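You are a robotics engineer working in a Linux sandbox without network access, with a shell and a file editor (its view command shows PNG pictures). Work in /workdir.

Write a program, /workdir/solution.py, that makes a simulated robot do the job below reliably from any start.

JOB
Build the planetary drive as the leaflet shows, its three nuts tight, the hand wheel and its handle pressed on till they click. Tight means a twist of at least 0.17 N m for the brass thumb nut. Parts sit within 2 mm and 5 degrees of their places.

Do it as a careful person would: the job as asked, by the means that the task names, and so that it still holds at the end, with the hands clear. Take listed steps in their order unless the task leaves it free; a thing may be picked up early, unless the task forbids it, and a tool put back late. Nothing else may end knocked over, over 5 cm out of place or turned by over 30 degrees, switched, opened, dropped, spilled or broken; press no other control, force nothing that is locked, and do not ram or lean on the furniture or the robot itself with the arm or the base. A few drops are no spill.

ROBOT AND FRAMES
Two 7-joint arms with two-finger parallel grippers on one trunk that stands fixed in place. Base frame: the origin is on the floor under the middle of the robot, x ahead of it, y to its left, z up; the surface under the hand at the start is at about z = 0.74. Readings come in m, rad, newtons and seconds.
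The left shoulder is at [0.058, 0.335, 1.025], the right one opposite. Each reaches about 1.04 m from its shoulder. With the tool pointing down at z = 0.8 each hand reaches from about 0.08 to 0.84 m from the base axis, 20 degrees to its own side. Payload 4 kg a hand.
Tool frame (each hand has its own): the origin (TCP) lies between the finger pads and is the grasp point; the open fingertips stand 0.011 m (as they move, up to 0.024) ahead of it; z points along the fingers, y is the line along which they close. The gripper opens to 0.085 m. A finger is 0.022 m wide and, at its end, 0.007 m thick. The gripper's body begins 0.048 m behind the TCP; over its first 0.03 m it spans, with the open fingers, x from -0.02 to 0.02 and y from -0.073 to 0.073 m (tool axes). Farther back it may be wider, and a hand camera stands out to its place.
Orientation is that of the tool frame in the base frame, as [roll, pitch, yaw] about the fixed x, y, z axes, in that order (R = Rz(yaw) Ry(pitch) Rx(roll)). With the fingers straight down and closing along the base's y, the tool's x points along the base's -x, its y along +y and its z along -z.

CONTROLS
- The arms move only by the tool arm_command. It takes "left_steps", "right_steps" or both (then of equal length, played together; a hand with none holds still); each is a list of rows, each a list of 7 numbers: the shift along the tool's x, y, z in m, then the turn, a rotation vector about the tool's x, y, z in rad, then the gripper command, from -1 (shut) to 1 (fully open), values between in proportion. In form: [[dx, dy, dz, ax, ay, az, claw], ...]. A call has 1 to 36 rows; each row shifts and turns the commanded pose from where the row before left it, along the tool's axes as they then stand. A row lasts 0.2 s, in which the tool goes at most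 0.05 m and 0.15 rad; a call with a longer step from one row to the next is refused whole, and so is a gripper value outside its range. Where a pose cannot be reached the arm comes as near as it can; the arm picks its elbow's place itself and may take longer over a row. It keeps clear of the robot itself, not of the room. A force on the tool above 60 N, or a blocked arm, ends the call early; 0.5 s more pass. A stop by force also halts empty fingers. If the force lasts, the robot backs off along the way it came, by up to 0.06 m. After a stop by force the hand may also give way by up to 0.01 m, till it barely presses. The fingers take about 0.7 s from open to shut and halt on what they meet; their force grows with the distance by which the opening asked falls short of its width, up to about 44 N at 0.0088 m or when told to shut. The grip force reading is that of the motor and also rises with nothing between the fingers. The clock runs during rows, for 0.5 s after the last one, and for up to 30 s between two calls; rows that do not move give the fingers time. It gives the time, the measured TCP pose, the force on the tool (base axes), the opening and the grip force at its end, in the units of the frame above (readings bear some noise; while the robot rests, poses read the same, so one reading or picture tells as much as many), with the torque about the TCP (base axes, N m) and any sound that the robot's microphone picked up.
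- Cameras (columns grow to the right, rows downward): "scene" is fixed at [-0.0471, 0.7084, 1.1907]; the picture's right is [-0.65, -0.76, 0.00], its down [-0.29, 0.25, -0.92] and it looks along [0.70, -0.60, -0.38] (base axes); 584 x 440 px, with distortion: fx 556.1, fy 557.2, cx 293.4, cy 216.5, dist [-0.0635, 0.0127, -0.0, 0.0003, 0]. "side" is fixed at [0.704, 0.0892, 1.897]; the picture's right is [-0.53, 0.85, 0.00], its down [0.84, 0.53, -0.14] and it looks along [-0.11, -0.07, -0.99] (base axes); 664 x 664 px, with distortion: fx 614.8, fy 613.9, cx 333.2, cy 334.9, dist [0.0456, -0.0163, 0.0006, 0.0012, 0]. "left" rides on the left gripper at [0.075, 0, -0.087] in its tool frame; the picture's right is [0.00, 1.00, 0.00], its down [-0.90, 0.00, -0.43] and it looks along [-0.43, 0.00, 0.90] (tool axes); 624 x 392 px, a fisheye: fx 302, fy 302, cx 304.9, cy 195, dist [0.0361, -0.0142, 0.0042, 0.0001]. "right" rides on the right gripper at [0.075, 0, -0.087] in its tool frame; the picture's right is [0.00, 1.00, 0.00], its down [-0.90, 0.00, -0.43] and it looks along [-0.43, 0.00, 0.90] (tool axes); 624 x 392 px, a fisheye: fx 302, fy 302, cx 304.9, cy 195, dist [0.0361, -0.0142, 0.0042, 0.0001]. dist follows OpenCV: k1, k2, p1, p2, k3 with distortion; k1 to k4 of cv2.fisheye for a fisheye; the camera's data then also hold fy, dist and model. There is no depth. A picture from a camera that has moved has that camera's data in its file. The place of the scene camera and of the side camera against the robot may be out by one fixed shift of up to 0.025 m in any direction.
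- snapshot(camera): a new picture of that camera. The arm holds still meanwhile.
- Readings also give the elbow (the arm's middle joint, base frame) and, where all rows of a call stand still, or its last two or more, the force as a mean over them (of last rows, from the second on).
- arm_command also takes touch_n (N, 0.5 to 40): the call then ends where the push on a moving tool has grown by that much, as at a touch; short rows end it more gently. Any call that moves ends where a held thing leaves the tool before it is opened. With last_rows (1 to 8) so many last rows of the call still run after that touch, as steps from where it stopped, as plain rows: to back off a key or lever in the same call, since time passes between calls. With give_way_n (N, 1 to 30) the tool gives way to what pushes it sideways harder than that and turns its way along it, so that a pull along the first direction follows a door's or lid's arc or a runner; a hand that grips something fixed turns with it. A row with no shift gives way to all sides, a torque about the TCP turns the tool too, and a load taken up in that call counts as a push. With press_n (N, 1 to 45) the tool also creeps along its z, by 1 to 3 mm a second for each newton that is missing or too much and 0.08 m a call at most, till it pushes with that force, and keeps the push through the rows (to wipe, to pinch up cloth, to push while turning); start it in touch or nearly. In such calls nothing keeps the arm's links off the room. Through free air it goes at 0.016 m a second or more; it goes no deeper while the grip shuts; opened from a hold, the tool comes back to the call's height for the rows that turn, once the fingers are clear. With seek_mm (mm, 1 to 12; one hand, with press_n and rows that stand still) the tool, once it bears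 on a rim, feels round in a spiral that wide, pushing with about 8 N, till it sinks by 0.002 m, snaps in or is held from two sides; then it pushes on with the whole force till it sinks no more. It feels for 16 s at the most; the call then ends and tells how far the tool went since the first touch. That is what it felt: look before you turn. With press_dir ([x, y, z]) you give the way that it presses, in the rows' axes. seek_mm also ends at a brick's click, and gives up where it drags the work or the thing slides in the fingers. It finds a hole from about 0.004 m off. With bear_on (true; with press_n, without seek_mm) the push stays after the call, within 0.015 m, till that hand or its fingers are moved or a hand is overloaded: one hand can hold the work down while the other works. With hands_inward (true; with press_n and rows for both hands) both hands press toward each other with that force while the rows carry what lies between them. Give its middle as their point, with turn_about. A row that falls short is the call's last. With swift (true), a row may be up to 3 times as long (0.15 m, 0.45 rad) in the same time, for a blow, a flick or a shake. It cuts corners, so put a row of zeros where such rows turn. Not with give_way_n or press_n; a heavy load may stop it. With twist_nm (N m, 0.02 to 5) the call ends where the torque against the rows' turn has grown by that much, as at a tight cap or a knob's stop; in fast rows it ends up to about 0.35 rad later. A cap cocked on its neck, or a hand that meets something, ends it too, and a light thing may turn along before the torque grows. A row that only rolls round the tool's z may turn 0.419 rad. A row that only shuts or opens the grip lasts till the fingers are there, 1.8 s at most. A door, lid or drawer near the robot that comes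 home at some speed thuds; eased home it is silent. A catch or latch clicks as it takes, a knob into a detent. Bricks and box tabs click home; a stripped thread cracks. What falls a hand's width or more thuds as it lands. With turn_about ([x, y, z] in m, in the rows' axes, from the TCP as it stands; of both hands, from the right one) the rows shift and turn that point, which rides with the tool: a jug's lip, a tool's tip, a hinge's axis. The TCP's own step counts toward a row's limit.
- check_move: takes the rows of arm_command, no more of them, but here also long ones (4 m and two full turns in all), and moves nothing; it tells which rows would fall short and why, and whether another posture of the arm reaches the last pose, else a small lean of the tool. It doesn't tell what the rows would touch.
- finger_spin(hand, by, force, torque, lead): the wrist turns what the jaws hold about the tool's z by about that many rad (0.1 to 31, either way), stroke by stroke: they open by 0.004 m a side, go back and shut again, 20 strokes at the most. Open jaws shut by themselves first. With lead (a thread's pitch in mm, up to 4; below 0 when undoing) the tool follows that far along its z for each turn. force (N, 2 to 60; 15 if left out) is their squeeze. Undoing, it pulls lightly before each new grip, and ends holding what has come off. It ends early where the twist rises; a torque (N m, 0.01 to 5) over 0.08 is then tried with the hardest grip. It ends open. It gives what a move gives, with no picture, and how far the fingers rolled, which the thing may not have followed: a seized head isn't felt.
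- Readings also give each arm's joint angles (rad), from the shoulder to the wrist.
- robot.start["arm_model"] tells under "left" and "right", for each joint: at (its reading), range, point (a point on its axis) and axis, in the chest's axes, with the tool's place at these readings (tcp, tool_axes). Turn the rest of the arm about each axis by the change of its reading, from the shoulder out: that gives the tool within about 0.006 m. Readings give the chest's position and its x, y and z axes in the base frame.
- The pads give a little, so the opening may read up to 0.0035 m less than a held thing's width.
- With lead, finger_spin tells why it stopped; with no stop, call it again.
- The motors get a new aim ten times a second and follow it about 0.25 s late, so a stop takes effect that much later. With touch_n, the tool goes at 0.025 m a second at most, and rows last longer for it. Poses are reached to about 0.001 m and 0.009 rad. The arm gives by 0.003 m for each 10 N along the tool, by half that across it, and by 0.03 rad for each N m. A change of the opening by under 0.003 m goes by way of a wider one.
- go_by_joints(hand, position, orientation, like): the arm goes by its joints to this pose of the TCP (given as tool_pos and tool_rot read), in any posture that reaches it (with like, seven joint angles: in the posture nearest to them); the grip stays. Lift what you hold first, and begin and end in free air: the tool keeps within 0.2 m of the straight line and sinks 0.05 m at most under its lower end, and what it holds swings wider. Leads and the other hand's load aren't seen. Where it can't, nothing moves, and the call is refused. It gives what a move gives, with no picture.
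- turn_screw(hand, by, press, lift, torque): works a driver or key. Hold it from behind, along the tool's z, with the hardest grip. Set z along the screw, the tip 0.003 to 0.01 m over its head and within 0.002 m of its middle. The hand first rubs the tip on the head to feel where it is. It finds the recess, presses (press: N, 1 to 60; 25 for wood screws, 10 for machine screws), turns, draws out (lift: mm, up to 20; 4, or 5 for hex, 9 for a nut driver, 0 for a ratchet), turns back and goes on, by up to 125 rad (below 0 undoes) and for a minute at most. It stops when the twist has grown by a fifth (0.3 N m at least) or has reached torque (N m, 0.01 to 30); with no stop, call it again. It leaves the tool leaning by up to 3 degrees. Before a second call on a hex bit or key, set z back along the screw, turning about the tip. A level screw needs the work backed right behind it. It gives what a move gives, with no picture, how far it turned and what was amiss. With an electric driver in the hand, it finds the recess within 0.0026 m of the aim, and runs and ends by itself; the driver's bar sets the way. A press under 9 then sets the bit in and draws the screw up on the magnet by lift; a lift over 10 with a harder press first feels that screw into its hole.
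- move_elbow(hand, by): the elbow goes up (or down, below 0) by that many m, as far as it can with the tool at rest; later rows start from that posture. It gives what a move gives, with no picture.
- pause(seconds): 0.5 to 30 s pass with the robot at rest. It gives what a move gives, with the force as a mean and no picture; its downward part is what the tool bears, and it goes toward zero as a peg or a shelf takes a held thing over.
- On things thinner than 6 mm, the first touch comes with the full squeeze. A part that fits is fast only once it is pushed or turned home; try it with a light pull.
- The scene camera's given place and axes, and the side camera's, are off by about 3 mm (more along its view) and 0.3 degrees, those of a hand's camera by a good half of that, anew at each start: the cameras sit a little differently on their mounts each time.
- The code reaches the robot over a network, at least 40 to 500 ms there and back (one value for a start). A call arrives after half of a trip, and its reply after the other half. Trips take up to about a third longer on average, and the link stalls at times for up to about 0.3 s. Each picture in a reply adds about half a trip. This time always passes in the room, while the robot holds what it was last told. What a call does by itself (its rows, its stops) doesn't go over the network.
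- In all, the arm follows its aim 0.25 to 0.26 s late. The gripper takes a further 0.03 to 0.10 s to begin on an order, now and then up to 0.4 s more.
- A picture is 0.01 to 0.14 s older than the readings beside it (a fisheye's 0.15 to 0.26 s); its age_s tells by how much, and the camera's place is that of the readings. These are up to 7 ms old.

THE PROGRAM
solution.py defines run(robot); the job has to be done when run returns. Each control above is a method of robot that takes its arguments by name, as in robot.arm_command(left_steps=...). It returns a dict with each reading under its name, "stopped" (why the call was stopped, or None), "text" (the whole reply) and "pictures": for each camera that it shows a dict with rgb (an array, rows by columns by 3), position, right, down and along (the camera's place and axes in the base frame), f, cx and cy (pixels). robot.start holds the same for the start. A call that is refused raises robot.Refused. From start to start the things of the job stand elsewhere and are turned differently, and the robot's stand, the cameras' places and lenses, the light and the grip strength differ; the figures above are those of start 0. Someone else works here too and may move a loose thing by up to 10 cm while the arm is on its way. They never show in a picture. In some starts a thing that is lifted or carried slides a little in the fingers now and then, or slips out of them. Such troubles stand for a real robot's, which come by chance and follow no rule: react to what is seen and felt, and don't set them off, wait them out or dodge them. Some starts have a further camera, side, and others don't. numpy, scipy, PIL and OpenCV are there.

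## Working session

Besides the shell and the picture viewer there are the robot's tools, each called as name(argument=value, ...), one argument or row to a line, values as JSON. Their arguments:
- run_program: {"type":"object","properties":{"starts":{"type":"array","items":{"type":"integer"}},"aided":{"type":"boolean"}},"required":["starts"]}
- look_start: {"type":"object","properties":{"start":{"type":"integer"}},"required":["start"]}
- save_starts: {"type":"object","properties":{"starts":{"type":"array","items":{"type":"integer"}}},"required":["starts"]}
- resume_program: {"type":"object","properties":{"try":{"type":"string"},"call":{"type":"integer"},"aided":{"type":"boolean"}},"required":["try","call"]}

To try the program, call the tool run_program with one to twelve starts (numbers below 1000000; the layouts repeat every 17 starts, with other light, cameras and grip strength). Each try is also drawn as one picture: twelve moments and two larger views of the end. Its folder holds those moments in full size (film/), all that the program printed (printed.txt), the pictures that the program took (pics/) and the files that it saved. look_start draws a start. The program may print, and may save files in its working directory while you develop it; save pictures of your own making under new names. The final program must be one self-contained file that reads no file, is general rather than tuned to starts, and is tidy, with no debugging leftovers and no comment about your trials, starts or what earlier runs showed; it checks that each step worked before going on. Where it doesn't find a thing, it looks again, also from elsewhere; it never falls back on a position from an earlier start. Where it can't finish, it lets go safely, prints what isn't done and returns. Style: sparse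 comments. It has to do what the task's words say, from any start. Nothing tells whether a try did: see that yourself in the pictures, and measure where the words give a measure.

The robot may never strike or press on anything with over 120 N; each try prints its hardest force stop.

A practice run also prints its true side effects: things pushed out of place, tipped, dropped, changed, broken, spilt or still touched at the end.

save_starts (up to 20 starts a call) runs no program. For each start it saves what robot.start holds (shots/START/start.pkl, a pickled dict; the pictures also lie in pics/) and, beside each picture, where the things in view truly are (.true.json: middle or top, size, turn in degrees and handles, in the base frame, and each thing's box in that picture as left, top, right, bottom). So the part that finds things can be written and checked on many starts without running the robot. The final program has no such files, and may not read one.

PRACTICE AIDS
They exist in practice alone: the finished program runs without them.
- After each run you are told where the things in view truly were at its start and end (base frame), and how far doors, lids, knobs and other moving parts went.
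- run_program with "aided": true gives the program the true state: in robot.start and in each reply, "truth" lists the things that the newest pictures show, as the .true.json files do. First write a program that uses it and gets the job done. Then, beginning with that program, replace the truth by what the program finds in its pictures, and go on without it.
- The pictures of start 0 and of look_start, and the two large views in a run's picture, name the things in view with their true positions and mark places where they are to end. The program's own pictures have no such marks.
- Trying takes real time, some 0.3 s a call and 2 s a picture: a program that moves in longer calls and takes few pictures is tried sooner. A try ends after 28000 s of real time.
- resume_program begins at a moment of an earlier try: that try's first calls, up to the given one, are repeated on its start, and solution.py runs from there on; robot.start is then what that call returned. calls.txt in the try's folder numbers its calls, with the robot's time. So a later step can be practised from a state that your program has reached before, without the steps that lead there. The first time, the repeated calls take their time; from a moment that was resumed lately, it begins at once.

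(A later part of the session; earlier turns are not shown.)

```bash
cd /workdir; cat src/e_find.py
```

```text
# ---------------------------------------------------------------- finding parts

TABLE = 740.0
SHAPES = make_shapes()
HUES = {'ring': (184, 14), 'planet': (22, 9), 'sun carrier': (45, 8), 'sun': (2, 9), 'bridge': (222, 14),
        'nut': (40, 9), 'handle': (125, 25)}
# Turn after which a part looks the same again; 0 for round ones.
PERIOD = {'base': THIRD, 'bearing': 0, 'pulley carrier': THIRD, 'ring': THIRD, 'planet': TOOTH, 'sun carrier': THIRD,
          'sun': TOOTH, 'bridge': THIRD, 'nut': 0, 'wheel': 2 * np.pi, 'handle': 0}
# Thickness, and radii of the circles on top.
DISCS = {'wheel': (11.7, (26.0, 4.0)), 'bearing': (7.8, (12.9, 10.9, 6.9, 5.2))}
FLAT = (4, 4, 0, 0, 0, 0.15)


def ramp(value, start, end):
    return np.clip((value - start) / (end - start), 0, 1)


def tint(view):
    """Hue, saturation and brightness of each pixel, with the grey of the table taken as white."""
    if view.tint is None:
        rgb = view.smooth[:250, 60:-60].reshape(-1, 3)[::7] + 1
        grey = rgb[(np.ptp(rgb, axis=1) < 0.3 * rgb.max(1)) & (rgb.max(1) > 0.8 * np.median(rgb.max(1)))]
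        white = np.percentile(grey if len(grey) else rgb, 60, axis=0).astype(np.float32)
        view.tint = cv2.cvtColor(view.smooth / white, cv2.COLOR_RGB2HSV)
    return view.tint


def likeness(kind, view):
    """Per pixel, how much it looks like that kind of part."""
    hue, saturation, value = np.moveaxis(tint(view), 2, 0)
    if kind in HUES:
        middle, width = HUES[kind]
        return np.exp(-(wrap(hue - middle, 360) / width) ** 4) * ramp(saturation, *(0.1, 0.3) if kind == 'nut' else (0.2, 0.4))
    if kind == 'glare':
        return np.maximum(ramp(value, 1.15, 1.3), ramp(view.smooth.min(2), 215, 235))
    busy = ramp(cv2.GaussianBlur(np.abs(value - cv2.GaussianBlur(value, (0, 0), 3.0)), (0, 0), 1.5), 0.015, 0.07)
    if kind == 'clutter':
        return busy
    plain = cv2.erode(ramp(saturation, 0.35, 0.25), np.ones((5, 5)))
    dark = ramp(value, 0.95, 0.6)
    return plain * {'base': dark, 'wheel': np.maximum(dark, 0.7 * busy), 'bearing': busy, 'grey': 1,
                    'pulley carrier': np.maximum(busy, ramp(value, 1.15, 1.3))}[kind]


def clarity(view, points):
    """How well a view shows things on the table at these points: best from near and from above."""
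    ray = view.camera[:3, 3] - points
    distance = np.linalg.norm(ray, axis=-1)
    return view.sees(points) * (np.maximum(ray[..., 2], 0) / distance) ** 3 * 300 / distance


def face_pin(views, T):
    """The wheel at T, turned so that its pin is where the views show it, and how well they show it."""
    near, anywhere = (search(SHAPES['pin'], views, T, 1.0, np.arange(-most, most, 0.06)) for most in (0.27, np.pi))
    found, support = anywhere if anywhere[1] > near[1] + 0.06 else near
    x, y, _ = apply(inverse(T) @ found, [WHEEL_PIN, 0, 0])
    return T @ upright(0, 0, 0, np.arctan2(y, x)), support


def locate(kind, views, T, radius, others=(), any_turn=True):
    """Looks for the upright part within `radius` of T. Gives its pose and a score, 0 to 1."""
    shape, period = SHAPES[kind], PERIOD[kind]
    turns = np.arange(0, period, 5 / shape.radius if period > 1 else 0.13) if period and any_turn else (0.0,)
    T, support = search(shape, views, T, radius, np.arange(-2, 3) * np.pi / 45 if kind == 'wheel' else turns, others)
    if support <= 0:
        return T, 0.0
    if kind == 'wheel':
        T = face_pin(views, T)[0]
    return fit_pose(shape, views, T, FLAT if period else FLAT[:2] + (0,) * 4, (3, 1.5), others)


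def colour_match(kind, views, T):
    """How well the part's top has its colour, less how far its surroundings have that colour too. Glare hides colour."""
    shape = SHAPES[kind]

    def median(points, glare):
        found = [v.sample(np.maximum(likeness(kind if kind in HUES else 'grey', v), glare * likeness('glare', v)),
                          v.project(points)[None])[0][v.sees(points)] for v in views]
        return np.median(np.concatenate(found)) if any(map(len, found)) else 0.0

    around = apply(T, polar(shape.radius + 9, np.arange(0, 6.28, 0.1)))
    return median(apply(T, shape.tops), 0.8) - 0.6 * median(around, 0) * (kind in HUES)


def fit_in_hand(shape, view, hold, spread):
    """Refines a part's pose in the tool frame. The spread is along and about the tool's level axes and the part's own."""
    up = hold[:3, 2]
    ahead = np.cross([0, 1, 0], up)
    axes = np.c_[ahead, np.cross(up, ahead), up] / [np.linalg.norm(ahead), np.linalg.norm(ahead), 1]
    pivot = frame([0, 0, 20], axes)

    def moved(x):
        return pivot @ frame(x[:3], rot(x[3:] * [1, 1, 0])) @ inverse(pivot) @ hold @ upright(0, 0, 0, x[5])

    x, score, _ = align(shape, [view], lambda x, v: (v.tool @ moved(x), v.camera), spread)
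    return moved(x), x, score


def find_leaflet(views, base):
    sheet = Sheet()
    views = sorted(views, key=lambda v: -clarity(v, base[:3, 3] + [[200, -200, 0], [200, 0, 0], [200, 200, 0]]).sum())[:5]
    guesses = [frame(base[:3, 3] + [x, y, 3], rot([0, -np.pi / 3, 0])) for x in (160, 220, 280) for y in range(-150, 151, 60)]
    guesses = [search(sheet, views, search(sheet, views, T, 45)[0], 12) for T in guesses]
    T, score = fit_pose(sheet, views, max(guesses, key=lambda g: g[1])[0], (5, 5, 2, 0, 0.05, 0.05), (6, 4, 2))
    return T if score > 0.25 else None


class Chart:
    """The views laid over the table, seen from above."""
    CELL = 2.0

    def __init__(self, views, low, high):
        self.views = views
        xy = np.meshgrid(*(np.arange(a, b, self.CELL) for a, b in zip(low, high)), indexing='ij')
        self.points = np.dstack([*xy, np.full_like(xy[0], TABLE + 10)])
        self.pixels = [v.project(self.points) for v in views]
        coarse = self.points[::3, ::3]
        self.weights = np.array([cv2.resize(cv2.erode(clarity(v, coarse), np.ones((3, 3))), xy[0].shape[::-1])
                                 for v in views]) ** 2
        self.open = np.ones(xy[0].shape, bool)

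    def close(self, points, margin):
        taken = np.zeros(self.open.shape, np.uint8)
        cells = np.rint((points[:, :2] - self.points[0, 0, :2]) / self.CELL).astype(int)
        taken[tuple(cells[((cells >= 0) & (cells < taken.shape)).all(1)].T)] = 1
        self.open &= cv2.distanceTransform(1 - taken, cv2.DIST_L2, 3) > margin / self.CELL

    def blend(self, kind):
        seen = sum(w * v.sample(likeness(kind, v), uv) for v, uv, w in zip(self.views, self.pixels, self.weights))
        return seen / (self.weights.sum(0) + 1e-3)

    def border(self):
        """The y of the yellow line that parts this job from the next, if it shows."""
        yellow = np.percentile(self.blend('sun carrier'), 65, axis=0)
        return self.points[0, np.argmax(yellow), 1] if yellow.max() > 0.3 else None

    def peaks(self, kind):
        """Places that have the part's colour and size, the likeliest first."""
        shape = SHAPES[kind]
        line = np.arange(-(shape.radius // self.CELL) - 8, shape.radius // self.CELL + 9) * self.CELL
        r = np.hypot(*np.meshgrid(line, line))
        counts, ends = np.histogram(np.linalg.norm(shape.tops[:, :2], axis=1), np.arange(0, shape.radius + 4, 4))
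        inside = np.interp(r, ends[1:] - 2, counts / (ends[1:] - 2), right=0)
        around = (r > shape.radius + 6) & (r < shape.radius + 14)
        match = cv2.filter2D(self.blend(kind), -1, inside / inside.sum() - 0.7 * around / around.sum())
        tops = (match == cv2.dilate(match, np.ones((11, 11)))) & (match > 0.15) & self.open
        return self.points[tops][np.argsort(-match[tops])]

    def find(self, kind, count, border=None, least=0.3):
        """Poses of up to `count` upright parts of this kind; their places are closed to later searches."""
        shape, tried, found = SHAPES[kind], [], []
        for place in [p for p in self.peaks(kind) if border is None or p[1] > border - 38][:count + 6]:
            rim = place + polar(0.7 * shape.radius, np.arange(6))
            views = sorted(self.views, key=lambda v: -clarity(v, rim).mean())[:3]
            T, score = locate(kind, views, upright(*place[:2], TABLE), 9 + 0.1 * shape.radius)
            tried.append((score * colour_match(kind, views, T), T))
            if sum(s > 0.5 for s, _ in tried) >= count:
                break
        log(kind, ' '.join(f'{s:.2f}({T[0,3]:.0f},{T[1,3]:.0f})' for s, T in tried))
        for score, T in sorted(tried, key=lambda t: -t[0]):
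            if score > least and len(found) < count and all(apart(T[:3, 3], F[:3, 3]) > shape.radius for F in found):
                found.append(T)
                self.close(apply(T, shape.hull), 9)
        return found


def unexplained(kind, view, known):
    """The pixels that look like this kind of part, those where one of the known (kind, pose) pairs looks the same,
    and each pixel's distance to the known parts."""
    depths = np.full((2, *view.rgb.shape[:2]), 1e4, np.float32)
    for other, T in known:
        points = apply(T, SHAPES[other].skin)
        points = points[view.sees(points)]
        if len(points):
            distance = np.linalg.norm(points - view.camera[:3, 3], axis=1)
            dots = np.full_like(depths[0], 1e4)
            np.minimum.at(dots, tuple(np.rint(view.project(points)).astype(int).T[::-1]), distance)
            similar = abs(HUES[other][0] - HUES[kind][0]) < 24 if {kind, other} <= set(HUES) else not {kind, other} & set(HUES)
            size = 2 * int(view.focal[0] * SHAPES[other].grain / distance.mean()) + 3
            depths[int(similar)] = np.minimum(depths[int(similar)], cv2.erode(dots, np.ones((size, size))))
    doubtful = depths[1] < np.minimum(cv2.dilate(depths[0], np.ones((7, 7))), 1e4)
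    mask = cv2.morphologyEx((likeness(kind, view) > 0.4).astype(np.uint8), cv2.MORPH_CLOSE, np.ones((3, 3)))
    return cv2.morphologyEx(mask * ~doubtful, cv2.MORPH_OPEN, np.ones((3, 3))), doubtful & (mask > 0), depths.min(0)


def blobs(shape, views, masks, centre, radius):
    """Clouds of places that the views agree on, those of the part's size first."""
    line = np.arange(-radius, radius, 3.0)
    grid = np.stack(np.meshgrid(centre[0] + line, centre[1] + line, TABLE + np.arange(2, 125, 3.0)), -1)
    flat = grid.reshape(len(line), -1, 3)
    votes = np.array([v.sample(m, v.project(flat)) for v, m in zip(views, masks)]).reshape(-1, *grid.shape[:3]) > 0
    near = votes.sum(0) >= 2
    votes = votes[:, near]
    seen = np.array([v.sees(grid[near]) for v in views])
    near[near] = ((votes & seen).sum(0) >= np.maximum(0.7 * seen.sum(0), 2))
    labels, count = label(near)
    sizes = np.bincount(labels.ravel())[1:] / (len(shape.skin) * shape.grain ** 3 / 27)
    return [grid[labels == i + 1] for i in np.argsort(-sizes)[:3] if sizes[i] > 0.1]


def fit_outline(shape, outlines, T, rounds):
    """Moves T till the part fills its outlines: (view, pixels to cover, tree of those it may cover). Gives it and the misfit."""
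    skin = shape.skin[::len(shape.skin) // 500 + 1]
    for _ in range(rounds):
        points, middle = apply(T, skin), apply(T, shape.middle)
        rows, errors = [], []
        for view, pixels, tree in outlines:
            uv, slope = view.project(points), (view.project(middle + np.eye(3)) - view.project(middle)).T
            scale = np.linalg.norm(slope, 2)
            pixels = pixels[::len(pixels) // 200 + 1]
            own = np.r_[np.arange(0, len(uv), 3), cKDTree(uv).query(pixels)[1]]
            error = (np.vstack([tree.data[tree.query(uv[::3])[1]], pixels]) - uv[own]) / scale
            distance = np.linalg.norm(error, axis=1) + 1e-6
            pull = error / distance[:, None] @ slope / scale
            rows.append(np.c_[pull, np.cross(points[own] - middle, pull) / shape.radius])
            errors.append(np.maximum(distance - 0.5 * shape.grain, 0))
        rows, errors = np.vstack(rows), np.concatenate(errors)
        weights = (errors > 0) / (1 + (errors / (0.25 * shape.radius)) ** 2)
        step = 1.5 * np.linalg.solve((rows.T * weights) @ rows + 3 * np.eye(6), (rows.T * weights) @ errors)
        T = frame(middle + step[:3], rot(step[3:] / shape.radius)) @ shifted(T, -middle)
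        T = shifted(T, UP * max(TABLE - apply(T, skin)[:, 2].min(), 0))
    return T, np.minimum(errors, 3).mean()


def attitudes(kind):
    """Orientations spread evenly over all that a part can have."""
    spins = np.arange(4) * np.pi / 6 if PERIOD[kind] == THIRD else (0.0,)
    return [rot_z(2.4 * i) @ rot([0, np.arccos(1 - i / 14.5), 0]) @ rot_z(spin) for i in range(30) for spin in spins]


def fit_freely(kind, views, T, others):
    """Edge fit of a part that may lie any way up."""
    shape, period = SHAPES[kind], PERIOD[kind]
    turns = np.arange(0, period, 0.13) if period == TOOTH else (0.0,)
    T = search(shape, views, T, 2.0, turns, others)[0]
    x, score, _ = align(shape, views, lambda x, view: (T @ nudged(np.eye(4), x), view.camera),
                        (2, 2, 2, 0.1, 0.1, 0.1 * bool(period)), others=others)
    return T @ nudged(np.eye(4), x), score


def outlines_of(cloud, views, layers):
    outlines = []
    for view, (mask, doubtful, depth) in zip(views, layers):
        labels = label(mask)[0]
        hit = view.sample(labels.astype(np.float32), np.rint(view.project(cloud[::len(cloud) // 2000 + 1]))[None])
        own = np.isin(labels, hit[hit > 0])
        if own.sum() > 20 and view.sees(cloud).mean() > 0.8:
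            hidden = depth < np.linalg.norm(cloud.mean(0) - view.camera[:3, 3]) - 5
            outlines.append((view, np.argwhere(own)[:, ::-1], cKDTree(np.argwhere(own | doubtful | hidden)[:, ::-1])))
    return sorted(outlines, key=lambda outline: -len(outline[1]))[:4]


def circles(radii, views, centre, radius):
    """Places, at any height, round which the views show level circles of these radii; the likeliest first."""
    line = np.arange(-radii[0] // 1 - 2, radii[0] // 1 + 4)
    x, y = np.meshgrid(line, line)
    r = np.hypot(x, y) + 1e-6
    weight = sum(np.exp(-((r - each) / 1.3) ** 2) / np.sqrt(each) for each in radii)
    kernels = (x * x - y * y) * weight / r ** 2, 2 * x * y * weight / r ** 2
    line = np.arange(-radius, radius, 1.0)
    x, y = np.meshgrid(centre[0] + line, centre[1] + line)
    heights, matches = TABLE + np.arange(6, 130, 3.0), []
    for z in heights:
        field = sum(edge_field(v.sample(v.smooth, v.project(np.dstack([x, y, np.full_like(x, z)])))) for v in views)
        matches.append(sum(cv2.filter2D(field[..., i], -1, kernels[i], borderType=cv2.BORDER_CONSTANT) for i in (0, 1)))
    best = np.max(matches, axis=0)
    tops = best == cv2.dilate(best, np.ones((15, 15)))
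    return np.c_[x[tops], y[tops], heights[np.argmax(matches, axis=0)[tops]]][np.argsort(-best[tops])]


def find_disc(kind, views, known, centre, radius):
    """Looks for a fallen grey disc, which does not stand out by its colour. Gives the likeliest pose and its score."""
    shape, (thickness, radii), best = SHAPES[kind], DISCS[kind], (None, 0.0)
    leans = [np.zeros(3), *polar(0.2, np.arange(6) * np.pi / 3), *polar(0.42, np.arange(10) * np.pi / 5), *polar(0.65, np.arange(12) * np.pi / 6)]
    for place in circles(radii, views, centre, radius)[:8]:
        near = [v for v in views if v.sees(place[None])[0]]
        others = [(SHAPES[k], T) for k, T in known if apart(T[:3, 3], place) < SHAPES[k].radius + shape.radius + 20]
        poses = [frame(place, rot(lean)) @ upright(0, 0, -thickness) for lean in leans]
        if len(near) < 2 or colour_match(kind, near, poses[0]) < 0.5:
            continue
        T = max((search(shape, near, T, 3.0) for T in poses), key=lambda found: found[1])[0]
        if kind == 'wheel':
            T, support = face_pin(near, T)
            if support < 0.16:
                T = T @ frame(thickness * UP, rot_z(np.arctan2(T[2, 1], T[2, 0])) @ rot([np.pi, 0, 0]))
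        pose, score = fit_freely(kind, near, T, others)
        skin = apply(pose, shape.skin)
        inside = np.mean(sum(other.holds(apply(inverse(P), skin)) for other, P in others) + (skin[:, 2] < TABLE))
        log(f'    disc {kind} at {np.round(place)} tilt {np.degrees(tilt_of(pose)):.0f} low {skin[:, 2].min() - TABLE:.1f} inside {inside:.2f} score {score:.2f}')
        best = max(best, (pose, score - inside), key=lambda found: found[1])
    return best


def find_stray(kind, views, known, centre, radius):
    """Looks for a part that may have fallen. Gives the likeliest pose and its score."""
    shape = SHAPES[kind]
    best = find_disc(kind, views, known, centre, radius) if kind in DISCS else (None, 0.0)
    if best[1] > 0.35:
        return best
    layers = [unexplained(kind, v, known) for v in views]
    for cloud in blobs(shape, views, [layer[0] for layer in layers], centre, radius):
        outlines, middle = outlines_of(cloud, views, layers), cloud.mean(0)
        if len(outlines) < 2:
            continue
        fits = [(frame(middle - R @ shape.middle, R), 0) for R in attitudes(kind)]
        for keep, rounds in ((None, 4), (20, 12)):
            fits = sorted((fit_outline(shape, outlines, T, rounds) for T, _ in fits[:keep]), key=lambda fit: fit[1])
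        guesses = []
        for T, _ in fits:
            if len(guesses) < 4 and all(np.linalg.norm(T[:3, 2] - G[:3, 2]) > 0.3 for G in guesses):
                guesses.append(T)
        for R in (np.eye(3), DOWN):
            T = frame(apply(fits[0][0], shape.middle) - R @ shape.middle, R @ rot_z(yaw_of(fits[0][0])))
            guesses += [T, shifted(T, UP * (TABLE - apply(T, shape.skin)[:, 2].min()))]
        others = [(SHAPES[k], T) for k, T in known if apart(T[:3, 3], middle) < SHAPES[k].radius + shape.radius + 20]
        for T in guesses:
            pose, score = fit_freely(kind, [outline[0] for outline in outlines], T, others)
            misfit, low = fit_outline(shape, outlines, pose, 1)[1], apply(pose, shape.skin)[:, 2].min() - TABLE
            log(f'    stray {kind} misfit {misfit:.2f} tilt {np.degrees(tilt_of(pose)):.0f} at {np.round(apply(pose, shape.middle))} low {low:.1f} score {score:.2f}')
            score -= 0.3 * misfit + 0.1 * max(-1 - low, 0)
            if score > best[1]:
                best = pose, score
    if kind == 'bearing' and best[1] and best[0][2, 2] < 0:
        return best[0] @ frame(shape.height * UP, DOWN), best[1]
    return best


def calibrate(views, base):
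    """Fits the cameras' mounts (one list of views for each hand) and the base's pose to each other."""
    mounts = [group[0].mount for group in views]
    hand = {id(v): i for i, group in enumerate(views) for v in group}

    def mount(x, i):
        return nudged(mounts[i], x[6 + 6 * i:12 + 6 * i])

    spread = [5, 5, 0.1, 0, 0, 0.05] + [0.3, 0.3, 0.3, 0.003, 0.003, 0.003] * len(views)
    x, score, _ = align(SHAPES['base'], sum(views, []), lambda x, v: (nudged(base, x), v.tool @ mount(x, hand[id(v)])),
                        spread, (6, 4, 2.5, 1.5))
    return nudged(base, x), [mount(x, i) for i in range(len(views))], score
```

```bash
cd /workdir; cat src/f_arm.py src/g_plan.py
```

```text
# ---------------------------------------------------------------- arms

REACH, UPPER_ARM, FOREARM, WRIST = 729.0, 420.8, 314.4, 309.5
MOUNT = frame([75.2, 0.0, -87.4], rot([0.0, -0.4446, 0.0]) @ rot_z(np.pi / 2))
# Rear box, camera, its stick, body, wrist camera and wrist, in the tool frame.
BODY = np.array([[[-65, -16, -125], [-20, 16, -81]], [[62, -16, -120], [99, 16, -82]], [[30, -6, -130], [70, 6, -102]],
                 [[-41, -41, -150], [41, 41, -98]], [[25, -48, -180], [80, 48, -138]], [[-48, -48, -360], [48, 48, -140]]])


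class Trouble(Exception):
    """A step did not work out; it may be tried again."""


def tool_frame(position, yaw=0.0, pitch=0.0):
    """Fingers down, turned by yaw; a positive pitch swings them away from the camera's side."""
    return frame(position, rot_z(yaw) @ rot([0.0, -pitch, 0.0]) @ DOWN)


def hand_boxes(opening):
    return np.vstack([finger_boxes(opening), BODY])


def hand_corners(T, opening):
    boxes = hand_boxes(opening)
    return apply(T, np.vstack([np.c_[boxes[:, i, 0], boxes[:, j, 1], boxes[:, 1, 2]] for i in (0, 1) for j in (0, 1)]))


def clearance(T, opening, points):
    """The gap between the hand at T and the nearest of the points, 30 at most."""
    p = apply(inverse(T), points)
    p = p[(np.abs(p[:, :2]) < 130).all(1) & (p[:, 2] < 55)]
    gap = 30.0
    for low, high in hand_boxes(opening):
        near = p[p[:, 2] < high[2] + gap]
        if len(near):
            gap = min(gap, np.sqrt((np.maximum(np.maximum(low - near, near - high), 0) ** 2).sum(1).min()))
    return gap


class Arm:
    def __init__(self, robot, side):
        self.robot, self.side = robot, side
        self.sign = 1 if side == 'left' else -1
        self.shoulder = 1000 * np.add(robot.start['chest position'], robot.start['arm_model'][side]['point'][1])
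        self.mount = MOUNT
        self.read(robot.start)
        self.aim, self.asked = self.tool, min(self.opening, 85.0)
        self.held, self.hold = None, None

    def read(self, reply):
        self.reply = reply
        self.tool = frame(1000 * np.array(reply[self.side + '_tool_pos']),
                          Rotation.from_euler('xyz', reply[self.side + '_tool_rot']).as_matrix())
        self.opening = 1000 * reply[self.side + '_grip_width']
        self.force = np.array(reply[self.side + '_force'])
        self.torque = np.array(reply[self.side + '_ft_torque'])
        return reply

    def bearing(self, position):
        return np.arctan2(position[1] - self.shoulder[1], position[0] - self.shoulder[0])

    def yaw_and_lean(self, T):
        """The yaw is unwrapped to the range that the wrist can turn through."""
        axis = np.array([T[1, 2], -T[0, 2], 0.0])
        lean = axis * np.arccos(np.clip(-T[2, 2], -1, 1)) / (np.linalg.norm(axis) + 1e-12)
        middle = self.bearing(T[:3, 3]) + 2.65 * self.sign
        return middle + wrap(yaw_of(rot(-lean) @ T[:3, :3] @ DOWN) - middle), lean

    def wound(self, T):
        """How far the wrist is turned from the end of its range that points the tool straight ahead."""
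        return self.sign * (self.yaw_and_lean(T)[0] - self.bearing(T[:3, 3]))

    def facing(self, place, wound, pitch=0.0):
        return tool_frame(place, self.bearing(place) + self.sign * wound, pitch)

    def stretch(self, T):
        return np.linalg.norm(T[:3, 3] - WRIST * T[:3, 2] - self.shoulder)

    def reaches(self, T):
        """Whether T is in reach with the elbow up and the wrist neither straight nor at a stop."""
        span = T[:3, 3] - WRIST * T[:3, 2] - self.shoulder
        length = np.linalg.norm(span)
        if length > REACH or self.sign * T[1, 3] < -260:
            return False
        side = np.array([-span[1], span[0], 0.0]) / np.hypot(*span[:2])
        dip = np.arccos(np.clip((length ** 2 + FOREARM ** 2 - UPPER_ARM ** 2) / (2 * length * FOREARM), -1, 1))
        sideways = side @ T[:3, 2]
        bend = np.arctan2(np.cross(side, span) @ T[:3, 2], span @ T[:3, 2]) - dip
        return 0.05 < bend < 1.95 and abs(self.wound(T) - 2.65) < 2.6 - 0.6 * abs(sideways)

    def can_follow(self, *path):
        poses = [self.aim] + [T for A, B in zip((self.aim, *path), path) for T in self.between(A, B, 120, 0.5)]
        rows = [self.row(inverse(A) @ B) for A, B in zip(poses, poses[1:])]
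        return 'fall short' not in self.robot.check_move(**{self.side + '_steps': rows})['text']

    def leaned(self, T):
        """T, leaning toward the shoulder as far as it takes to be in reach."""
        if self.stretch(T) <= REACH + 1:
            return T
        axis = np.cross(T[:3, 2], T[:3, 3] - self.shoulder)
        step = rot(0.004 * axis / np.linalg.norm(axis))
        for _ in range(250):
            if self.stretch(T) <= REACH + 1:
                break
            T = frame(T[:3, 3], step @ T[:3, :3])
        return T

    def between(self, A, B, stride, twist):
        """Poses from A (left out) to B, at most `stride` mm and `twist` rad apart."""
        (yaw_a, lean_a), (yaw_b, lean_b) = self.yaw_and_lean(A), self.yaw_and_lean(B)
        shift, turn = B[:3, 3] - A[:3, 3], abs(yaw_b - yaw_a) + np.linalg.norm(lean_b - lean_a)
        count = int(np.ceil(max(np.linalg.norm(shift) / stride, turn / twist, 0.5)))
        return [frame(A[:3, 3] + s * shift, rot(lean_a + s * (lean_b - lean_a)) @ rot_z(yaw_a + s * (yaw_b - yaw_a)) @ DOWN)
                for s in np.arange(1, count + 1) / count]

    def row(self, step=np.eye(4)):
        return [*map(float, step[:3, 3] / 1000), *map(float, rotvec(step[:3, :3])), self.asked / 42.5 - 1]

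    def rows(self, path, speed, start=None):
        rows, at = [], self.aim if start is None else start
        poses = [T for A, B in zip((at, *path), path) for T in self.between(A, B, 0.05 * speed, 0.0365)]
        for T, following in zip(poses, poses[1:] + [None]):
            step = None if following is None else inverse(at) @ following
            if step is None or np.linalg.norm(step[:3, 3]) > 0.205 * speed or np.linalg.norm(rotvec(step[:3, :3])) > 0.148:
                rows.append(self.row(inverse(at) @ T))
                at = T
        return rows

    def send(self, rows, **options):
        """Plays the rows and keeps track of the commanded pose. False where the call was stopped."""
        for first in range(0, len(rows), 36):
            batch = rows[first:first + 36]
            self.read(self.robot.arm_command(**{self.side + '_steps': batch}, **options))
            for r in batch:
                self.aim = self.aim @ frame(1000 * np.array(r[:3]), rot(r[3:6]))
            stopped = self.reply['stopped'] or 'out of reach' in self.reply['text']
            if stopped or 'press_n' in options:
                self.aim = self.tool
            if stopped:
                return False
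        return True

    def move(self, *path, speed=240.0, opening=None, rest=0, **options):
        if opening is not None:
            self.asked = opening
        return self.send(self.rows(path, speed) + [self.row()] * rest, **options)

    def turn(self, grasp, angle, lead=0.0, **options):
        """Turns clockwise about the axis of a part that is in this grasp, sinking by `lead` for each turn."""
        rolls = np.allclose(grasp[:2, 2:], 0)
        count = int(np.ceil(abs(angle) / (0.41 if rolls else 0.145)))
        step = upright(0, 0, -lead * angle / (2 * np.pi * count), -angle / count)
        return self.send([self.row(inverse(grasp) @ step @ grasp)] * count, **options)

    def trim(self):
        """Touches leave the commanded pose off the aim that is kept here; in free air the reading shows by how much."""
        if np.linalg.norm((self.tool - self.aim)[:3, 3]) > 3:
            self.send([self.row()] * 3)
        off = self.tool[:3, 3] - self.aim[:3, 3]
        self.aim = shifted(self.aim, off - np.clip(off / 2, -0.6, 0.6))

    def has_lost(self):
        return self.held is not None and (self.opening < self.held.width - 5 or 'left the tool' in (self.reply['stopped'] or ''))

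    def heard(self, *sounds):
        return any(line.startswith('heard') and s in line for line in self.reply['text'].splitlines() for s in sounds)

    def grip(self, opening):
        self.asked = opening
        self.send([self.row()])

    def settle(self, T, tolerance, tries=5, points=((0, 0, 24),), height=2.5):
        """Corrects the aim till the points (tool frame) are at their places at T. Gives the miss that is left."""
        for left in range(tries, -1, -1):
            miss = np.linalg.norm((apply(T, points) - apply(self.tool, points)) * [1, 1, tolerance / height], axis=1).max()
            if miss < tolerance or miss > 8 or not left:
                return miss
            self.move(T @ inverse(self.tool) @ self.aim)

    def view(self, reply):
        return View(reply['pictures'][self.side], self.tool, self.mount, self.opening)

    def look(self):
        return self.view(self.robot.snapshot(camera=self.side))


# ---------------------------------------------------------------- planning

ROUND = tuple(np.arange(24) * np.pi / 12)
# Where the fingertips go on each part: (point, yaws of the tool there) pairs, and the width that they meet.
GRIPS = {
    'bearing': ([((0, 0, 3.5), ROUND)], 26),
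    'pulley carrier': ([((0, 0, 22), ROUND)], 10),
    'ring': ([(polar(STUD_CIRCLE, a) + 12 * UP, (a - np.pi / 2, a + np.pi / 2)) for a in SPOKES], 18),
    'planet': ([((0, 0, 11.3), ROUND)], 16),
    'sun carrier': ([((0, 0, 28), ROUND)], 10),
    'sun': ([((0, 0, 27), ROUND)], 10),
    'bridge': ([(polar(29, a) + 8 * UP, (a, a + np.pi)) for a in SPOKES], 10),
    'nut': ([((0, 0, 7.5), ROUND)], 24),
    'wheel': ([((0, 0, 3), ROUND)], 54),
    'handle': ([((0, 0, 12), ROUND)], 19),
}
# Where a fallen part can be taken across: (point, axis that the fingers close square to, width).
WAISTS = {
    'bearing': [(3.9 * UP, UP, 26)],
    'pulley carrier': [(7 * UP, UP, 39), (27 * UP, UP, 10)],
    'ring': [(polar(STUD_CIRCLE, a) + 17 * UP, UP, 18) for a in SPOKES],
    'planet': [(5.2 * UP, UP, 33), (14.5 * UP, UP, 16)],
    'sun carrier': [(5.2 * UP, UP, 33), (33 * UP, UP, 10)],
    'sun': [(5.2 * UP, UP, 33), (19 * UP, UP, 20), (33 * UP, UP, 10)],
    'bridge': [(polar(33, a) + 5 * UP, polar(1, a), 14) for a in SPOKES],
    'nut': [(10 * UP, UP, 24)],
    'wheel': [(6 * UP, UP, 54)],
    'handle': [(16 * UP, UP, 19)],
}
SPARE = 9.0
SLIGHT = np.radians([0, 3, 6, 9, 12])
STEEP = np.radians([0, 6, 12, 18, 24, 30, 36, 42, 48])


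class Part:
    def __init__(self, kind, pose):
        self.kind, self.pose, self.shape = kind, pose, SHAPES[kind]
        self.width = GRIPS[kind][1] if kind in GRIPS else None

    @property
    def place(self):
        return self.pose[:3, 3]

    @property
    def middle(self):
        return apply(self.pose, self.shape.middle)

    @property
    def standing(self):
        return tilt_of(self.pose) < 0.01 and abs(self.place[2] - TABLE) < 0.1


def grasp_at(point, yaw, pitch, width):
    """The tool's frame with its fingertips at a point. A leaning pad keeps its lower corner at that level."""
    corner = np.sign(pitch) * min(11, 2 / (abs(np.sin(pitch)) + 1e-6))
    T = tool_frame(point + UP * corner * np.sin(pitch), yaw, pitch)
    return T @ frame([corner - 11 * np.sign(pitch), 0, -fingertip(width)])


def grasps(kind, leans):
    places, width = GRIPS[kind]
    return [grasp_at(point, yaw, pitch, width) for point, yaws in places for yaw in yaws for pitch in {*leans, *-leans}]


def waist_grips(part):
    """(cost, tool pose, width) for each way of taking a fallen part with the fingers closing level."""
    for point, axis, width in WAISTS[part.kind]:
        point, axis = apply(part.pose, point), part.pose[:3, :3] @ axis
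        for yaw in ROUND if abs(axis[2]) > 0.98 else np.arctan2(axis[1], axis[0]) + np.array([0, np.pi]):
            for pitch in np.radians(np.arange(-60, 49, 6)):
                for across, deep in ((0, 6), (0, 3.5), (4, 3.5), (7, 3), (8, 2)):
                    T = tool_frame(point, yaw, pitch) @ frame([-across * np.sign(pitch), 0, deep - fingertip(width)])
                    if hand_corners(T, width)[:, 2].min() > TABLE + 1:
                        yield 0.1 * across - 0.1 * deep + 3 * pitch ** 2, T, width


def upright_pitch(hold):
    """The tool's pitch at which a part held so is upright."""
    return np.arctan2(-hold[0, 2], -hold[2, 2])


def resting(part, hold, pitch):
    """The tool's frame when, at this pitch, it has lowered the part onto the origin as far as the fingers let it."""
    T = tool_frame([0, 0, 0], 0, pitch)
    low = min(apply(T @ hold, part.shape.skin)[:, 2].min(), hand_corners(T, part.width)[:, 2].min() - 1)
    return shifted(T, -np.r_[apply(T @ hold, part.shape.middle)[:2], low])


def alike(kind, T):
    """The poses in which a part sits the same as at T."""
    period = PERIOD[kind] or np.pi / 12
    return [T @ upright(0, 0, 0, turn) for turn in np.arange(0, 2 * np.pi - 0.01, period)]


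def crowding(T, opening, points):
    """Cost of the hand's nearness to the points and the table."""
    corners = hand_corners(T, opening)
    if corners[apply(inverse(T), corners)[:, 2] < -5, 2].min() < TABLE + 10:
        return np.inf
    gap = clearance(T, opening, points)
    if gap < 1:
        return np.inf
    if gap < 15:
        gap = clearance(T, opening, points - 5 * UP)
    return 0.25 * max(7 - gap, 0) ** 2 + 0.03 * max(15 - gap, 0)


def turning(arm, A, B):
    return 0.4 * abs(arm.yaw_and_lean(A)[0] - arm.yaw_and_lean(B)[0])


def leaning(T):
    return 15 * np.arccos(np.clip(-T[2, 2], -1, 1))


def cheapest(options, extra):
    """The (cost, option) with the least cost once extra(option), which is dear to work out, is added."""
    best = np.inf, None
    for cost, option in sorted(options, key=lambda o: o[0]):
        if cost >= best[0]:
            break
        cost += extra(option, best[0] - cost)
        if cost < best[0]:
            best = cost, option
    return best


class Target:
    """Equally good poses for a part, each to be reached from `rise` above and with room to turn it by `turn`.

    A part tips more easily about the fingers' closing line than across it, so that line had best run along `across`."""

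    def __init__(self, width, goals, rise, points, turn=0.0, across=np.zeros(3)):
        self.across = across
        self.opening, self.goals, self.rise, self.known = width + 6, goals, rise, {}
        self.turned = upright(0, 0, 0, -turn)
        self.points = points[np.linalg.norm(points[:, :2] - goals[0][:2, 3], axis=1) < 300]

    def crowding(self, T):
        key = tuple(np.rint(T[:3] * [50, 50, 50, 1]).ravel())
            self.known[key] = crowding(T, self.opening, self.points)

    def best(self, arm, grasp, start):
        """(cost, goal) for a hand that comes from `start` and has the part in this grasp."""
        options = [(turning(arm, start, goal @ grasp) + 3 * (self.across @ goal[:3, :3] @ grasp[:3, 0]) ** 2, goal)
                   for goal in self.goals
                   if arm.stretch(shifted(goal @ grasp, self.rise * UP)) <= REACH + 2
                   and arm.reaches(goal @ grasp) and arm.reaches(goal @ self.turned @ grasp)]
        return cheapest(options, lambda goal, _: self.crowding(goal @ grasp))


def best_grasp(arms, part, leans, points, onward):
    """The (cost, (arm, grasp)) for taking a part; onward(arm, grasp) is the cost of what follows."""
    own = part.shape.hull[::2]
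    points = points[np.linalg.norm(points[:, :2] - part.place[:2], axis=1) < 330]
    options = [(leaning(H) + turning(arm, arm.aim, part.pose @ H) + penalty, (arm, H))
               for H in grasps(part.kind, leans) for arm, penalty in arms if arm.reaches(part.pose @ H)]

    def extra(option, budget):
        arm, H = option
        cost = onward(arm, H)
        if cost >= budget or clearance(H, part.width + SPARE, own) < 0.3:
            return np.inf
        return cost + crowding(part.pose @ H, part.width + SPARE, points)

    return cheapest(options, extra)


def best_waist_grip(arms, part, points):
    """The (cost, (arm, tool pose, width, shift to come from)) for turning a fallen part as near to upright as may be."""
    points = points[np.linalg.norm(points[:, :2] - part.place[:2], axis=1) < 400]
    everything = np.vstack([points, apply(part.pose, part.shape.skin)])
    options = []
    for cost, T, width in waist_grips(part):
        hold = inverse(T) @ part.pose
        needed = upright_pitch(hold)
        pitch = np.clip(needed, -1.0, 0.73)
        cost += 3 * pitch ** 2 + 20 * abs(needed - pitch) + 30 * hold[1, 2] ** 2
        options += [(cost + penalty + dearer, (arm, T, width, 26 * way))
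                    for arm, penalty in arms for way, dearer in ((UP, 0), (-T[:3, 2], 0.5))]

    def extra(option, budget):
        arm, T, width, lead = option
        if not arm.reaches(T):
            return np.inf
        cost = turning(arm, arm.aim, T) + crowding(T, width + SPARE, points)
        way = (0 * lead, lead / 4, lead / 2, lead, lead + 15 * UP)
        if cost >= budget or any(clearance(shifted(T, by), width + SPARE, everything) < 0.7 for by in way):
            return np.inf
        return cost if arm.can_follow(arm.leaned(shifted(T, lead + 80 * UP)), T) else np.inf

    return cheapest(options, extra)


class Relief:
    """Heights of the points' surroundings, widened by a margin."""
    CELL, CORNER = 4.0, np.array([-200.0, -1000.0])

    def __init__(self, points, margin):
        self.heights = np.full((400, 500), TABLE, np.float32)
        np.maximum.at(self.heights, self.cells(points), points[:, 2])
        size = 2 * int(margin / self.CELL) + 1
        self.heights = cv2.dilate(self.heights, cv2.getStructuringElement(cv2.MORPH_ELLIPSE, (size, size)))

    def cells(self, points):
        return tuple(np.clip(np.rint((points[:, :2] - self.CORNER) / self.CELL).astype(int), 0, [399, 499]).T)

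    def depth(self, points):
        """How far the points would have to rise to be above it."""
        return (self.heights[self.cells(points)] - points[:, 2]).max()


def hand_points(opening):
    points = []
    for low, high in hand_boxes(opening):
        lines = [np.linspace(a, b, int((b - a) / 12) + 2) for a, b in zip(low, high)]
        grid = np.stack(np.meshgrid(*lines), -1).reshape(-1, 3)
        points.append(grid[((grid == low) | (grid == high)).any(1)])
    return np.vstack(points)


def route(arm, goal, points):
    """Poses from the arm's aim to over `goal` that keep the hand and its load clear. A load is carried low."""
    relief = Relief(points, 20)
    body = np.vstack([hand_points(w) for w in {round(arm.opening), round(arm.opening if arm.held else arm.asked)}])
    if arm.held:
        body = np.vstack([body, apply(arm.hold, arm.held.shape.skin[::len(arm.held.shape.skin) // 400 + 1])])

    def lifted(T, z):
        return arm.leaned(frame([*T[:2, 3], z], T[:3, :3]))

    def profile(corners):
        poses = corners[:1] + [T for A, B in zip(corners, corners[1:]) for T in arm.between(A, B, 10, 0.045)]
        z = np.array([T[2, 3] for T in poses])
        if arm.held:
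            z[1:-1] = z.min()
        slope = 12 * np.abs(np.subtract.outer(*[np.arange(len(z))] * 2))
        for _ in range(3):
            z = z + [max(relief.depth(apply(lifted(T, h), body)) + 15, 0) for T, h in zip(poses, z)]
            z = (grey_closing(z, 11, mode='nearest') - slope).max(1)
        return len(z) + 0.5 * np.sum(z > TABLE + 190) + np.abs(np.diff(z)).sum() / 15, [lifted(T, h) for T, h in zip(poses, z)]

    ways = [[arm.aim, goal]]
    x = min(arm.aim[0, 3], goal[0, 3], 740)
    if max(arm.aim[0, 3], goal[0, 3]) > 780:
        ways.append([arm.aim] + [shifted(T, [x - T[0, 3], 0, 0]) for T in ways[0] if T[0, 3] > x] + [goal])
    return min(map(profile, ways), key=lambda way: way[0])[1]
```

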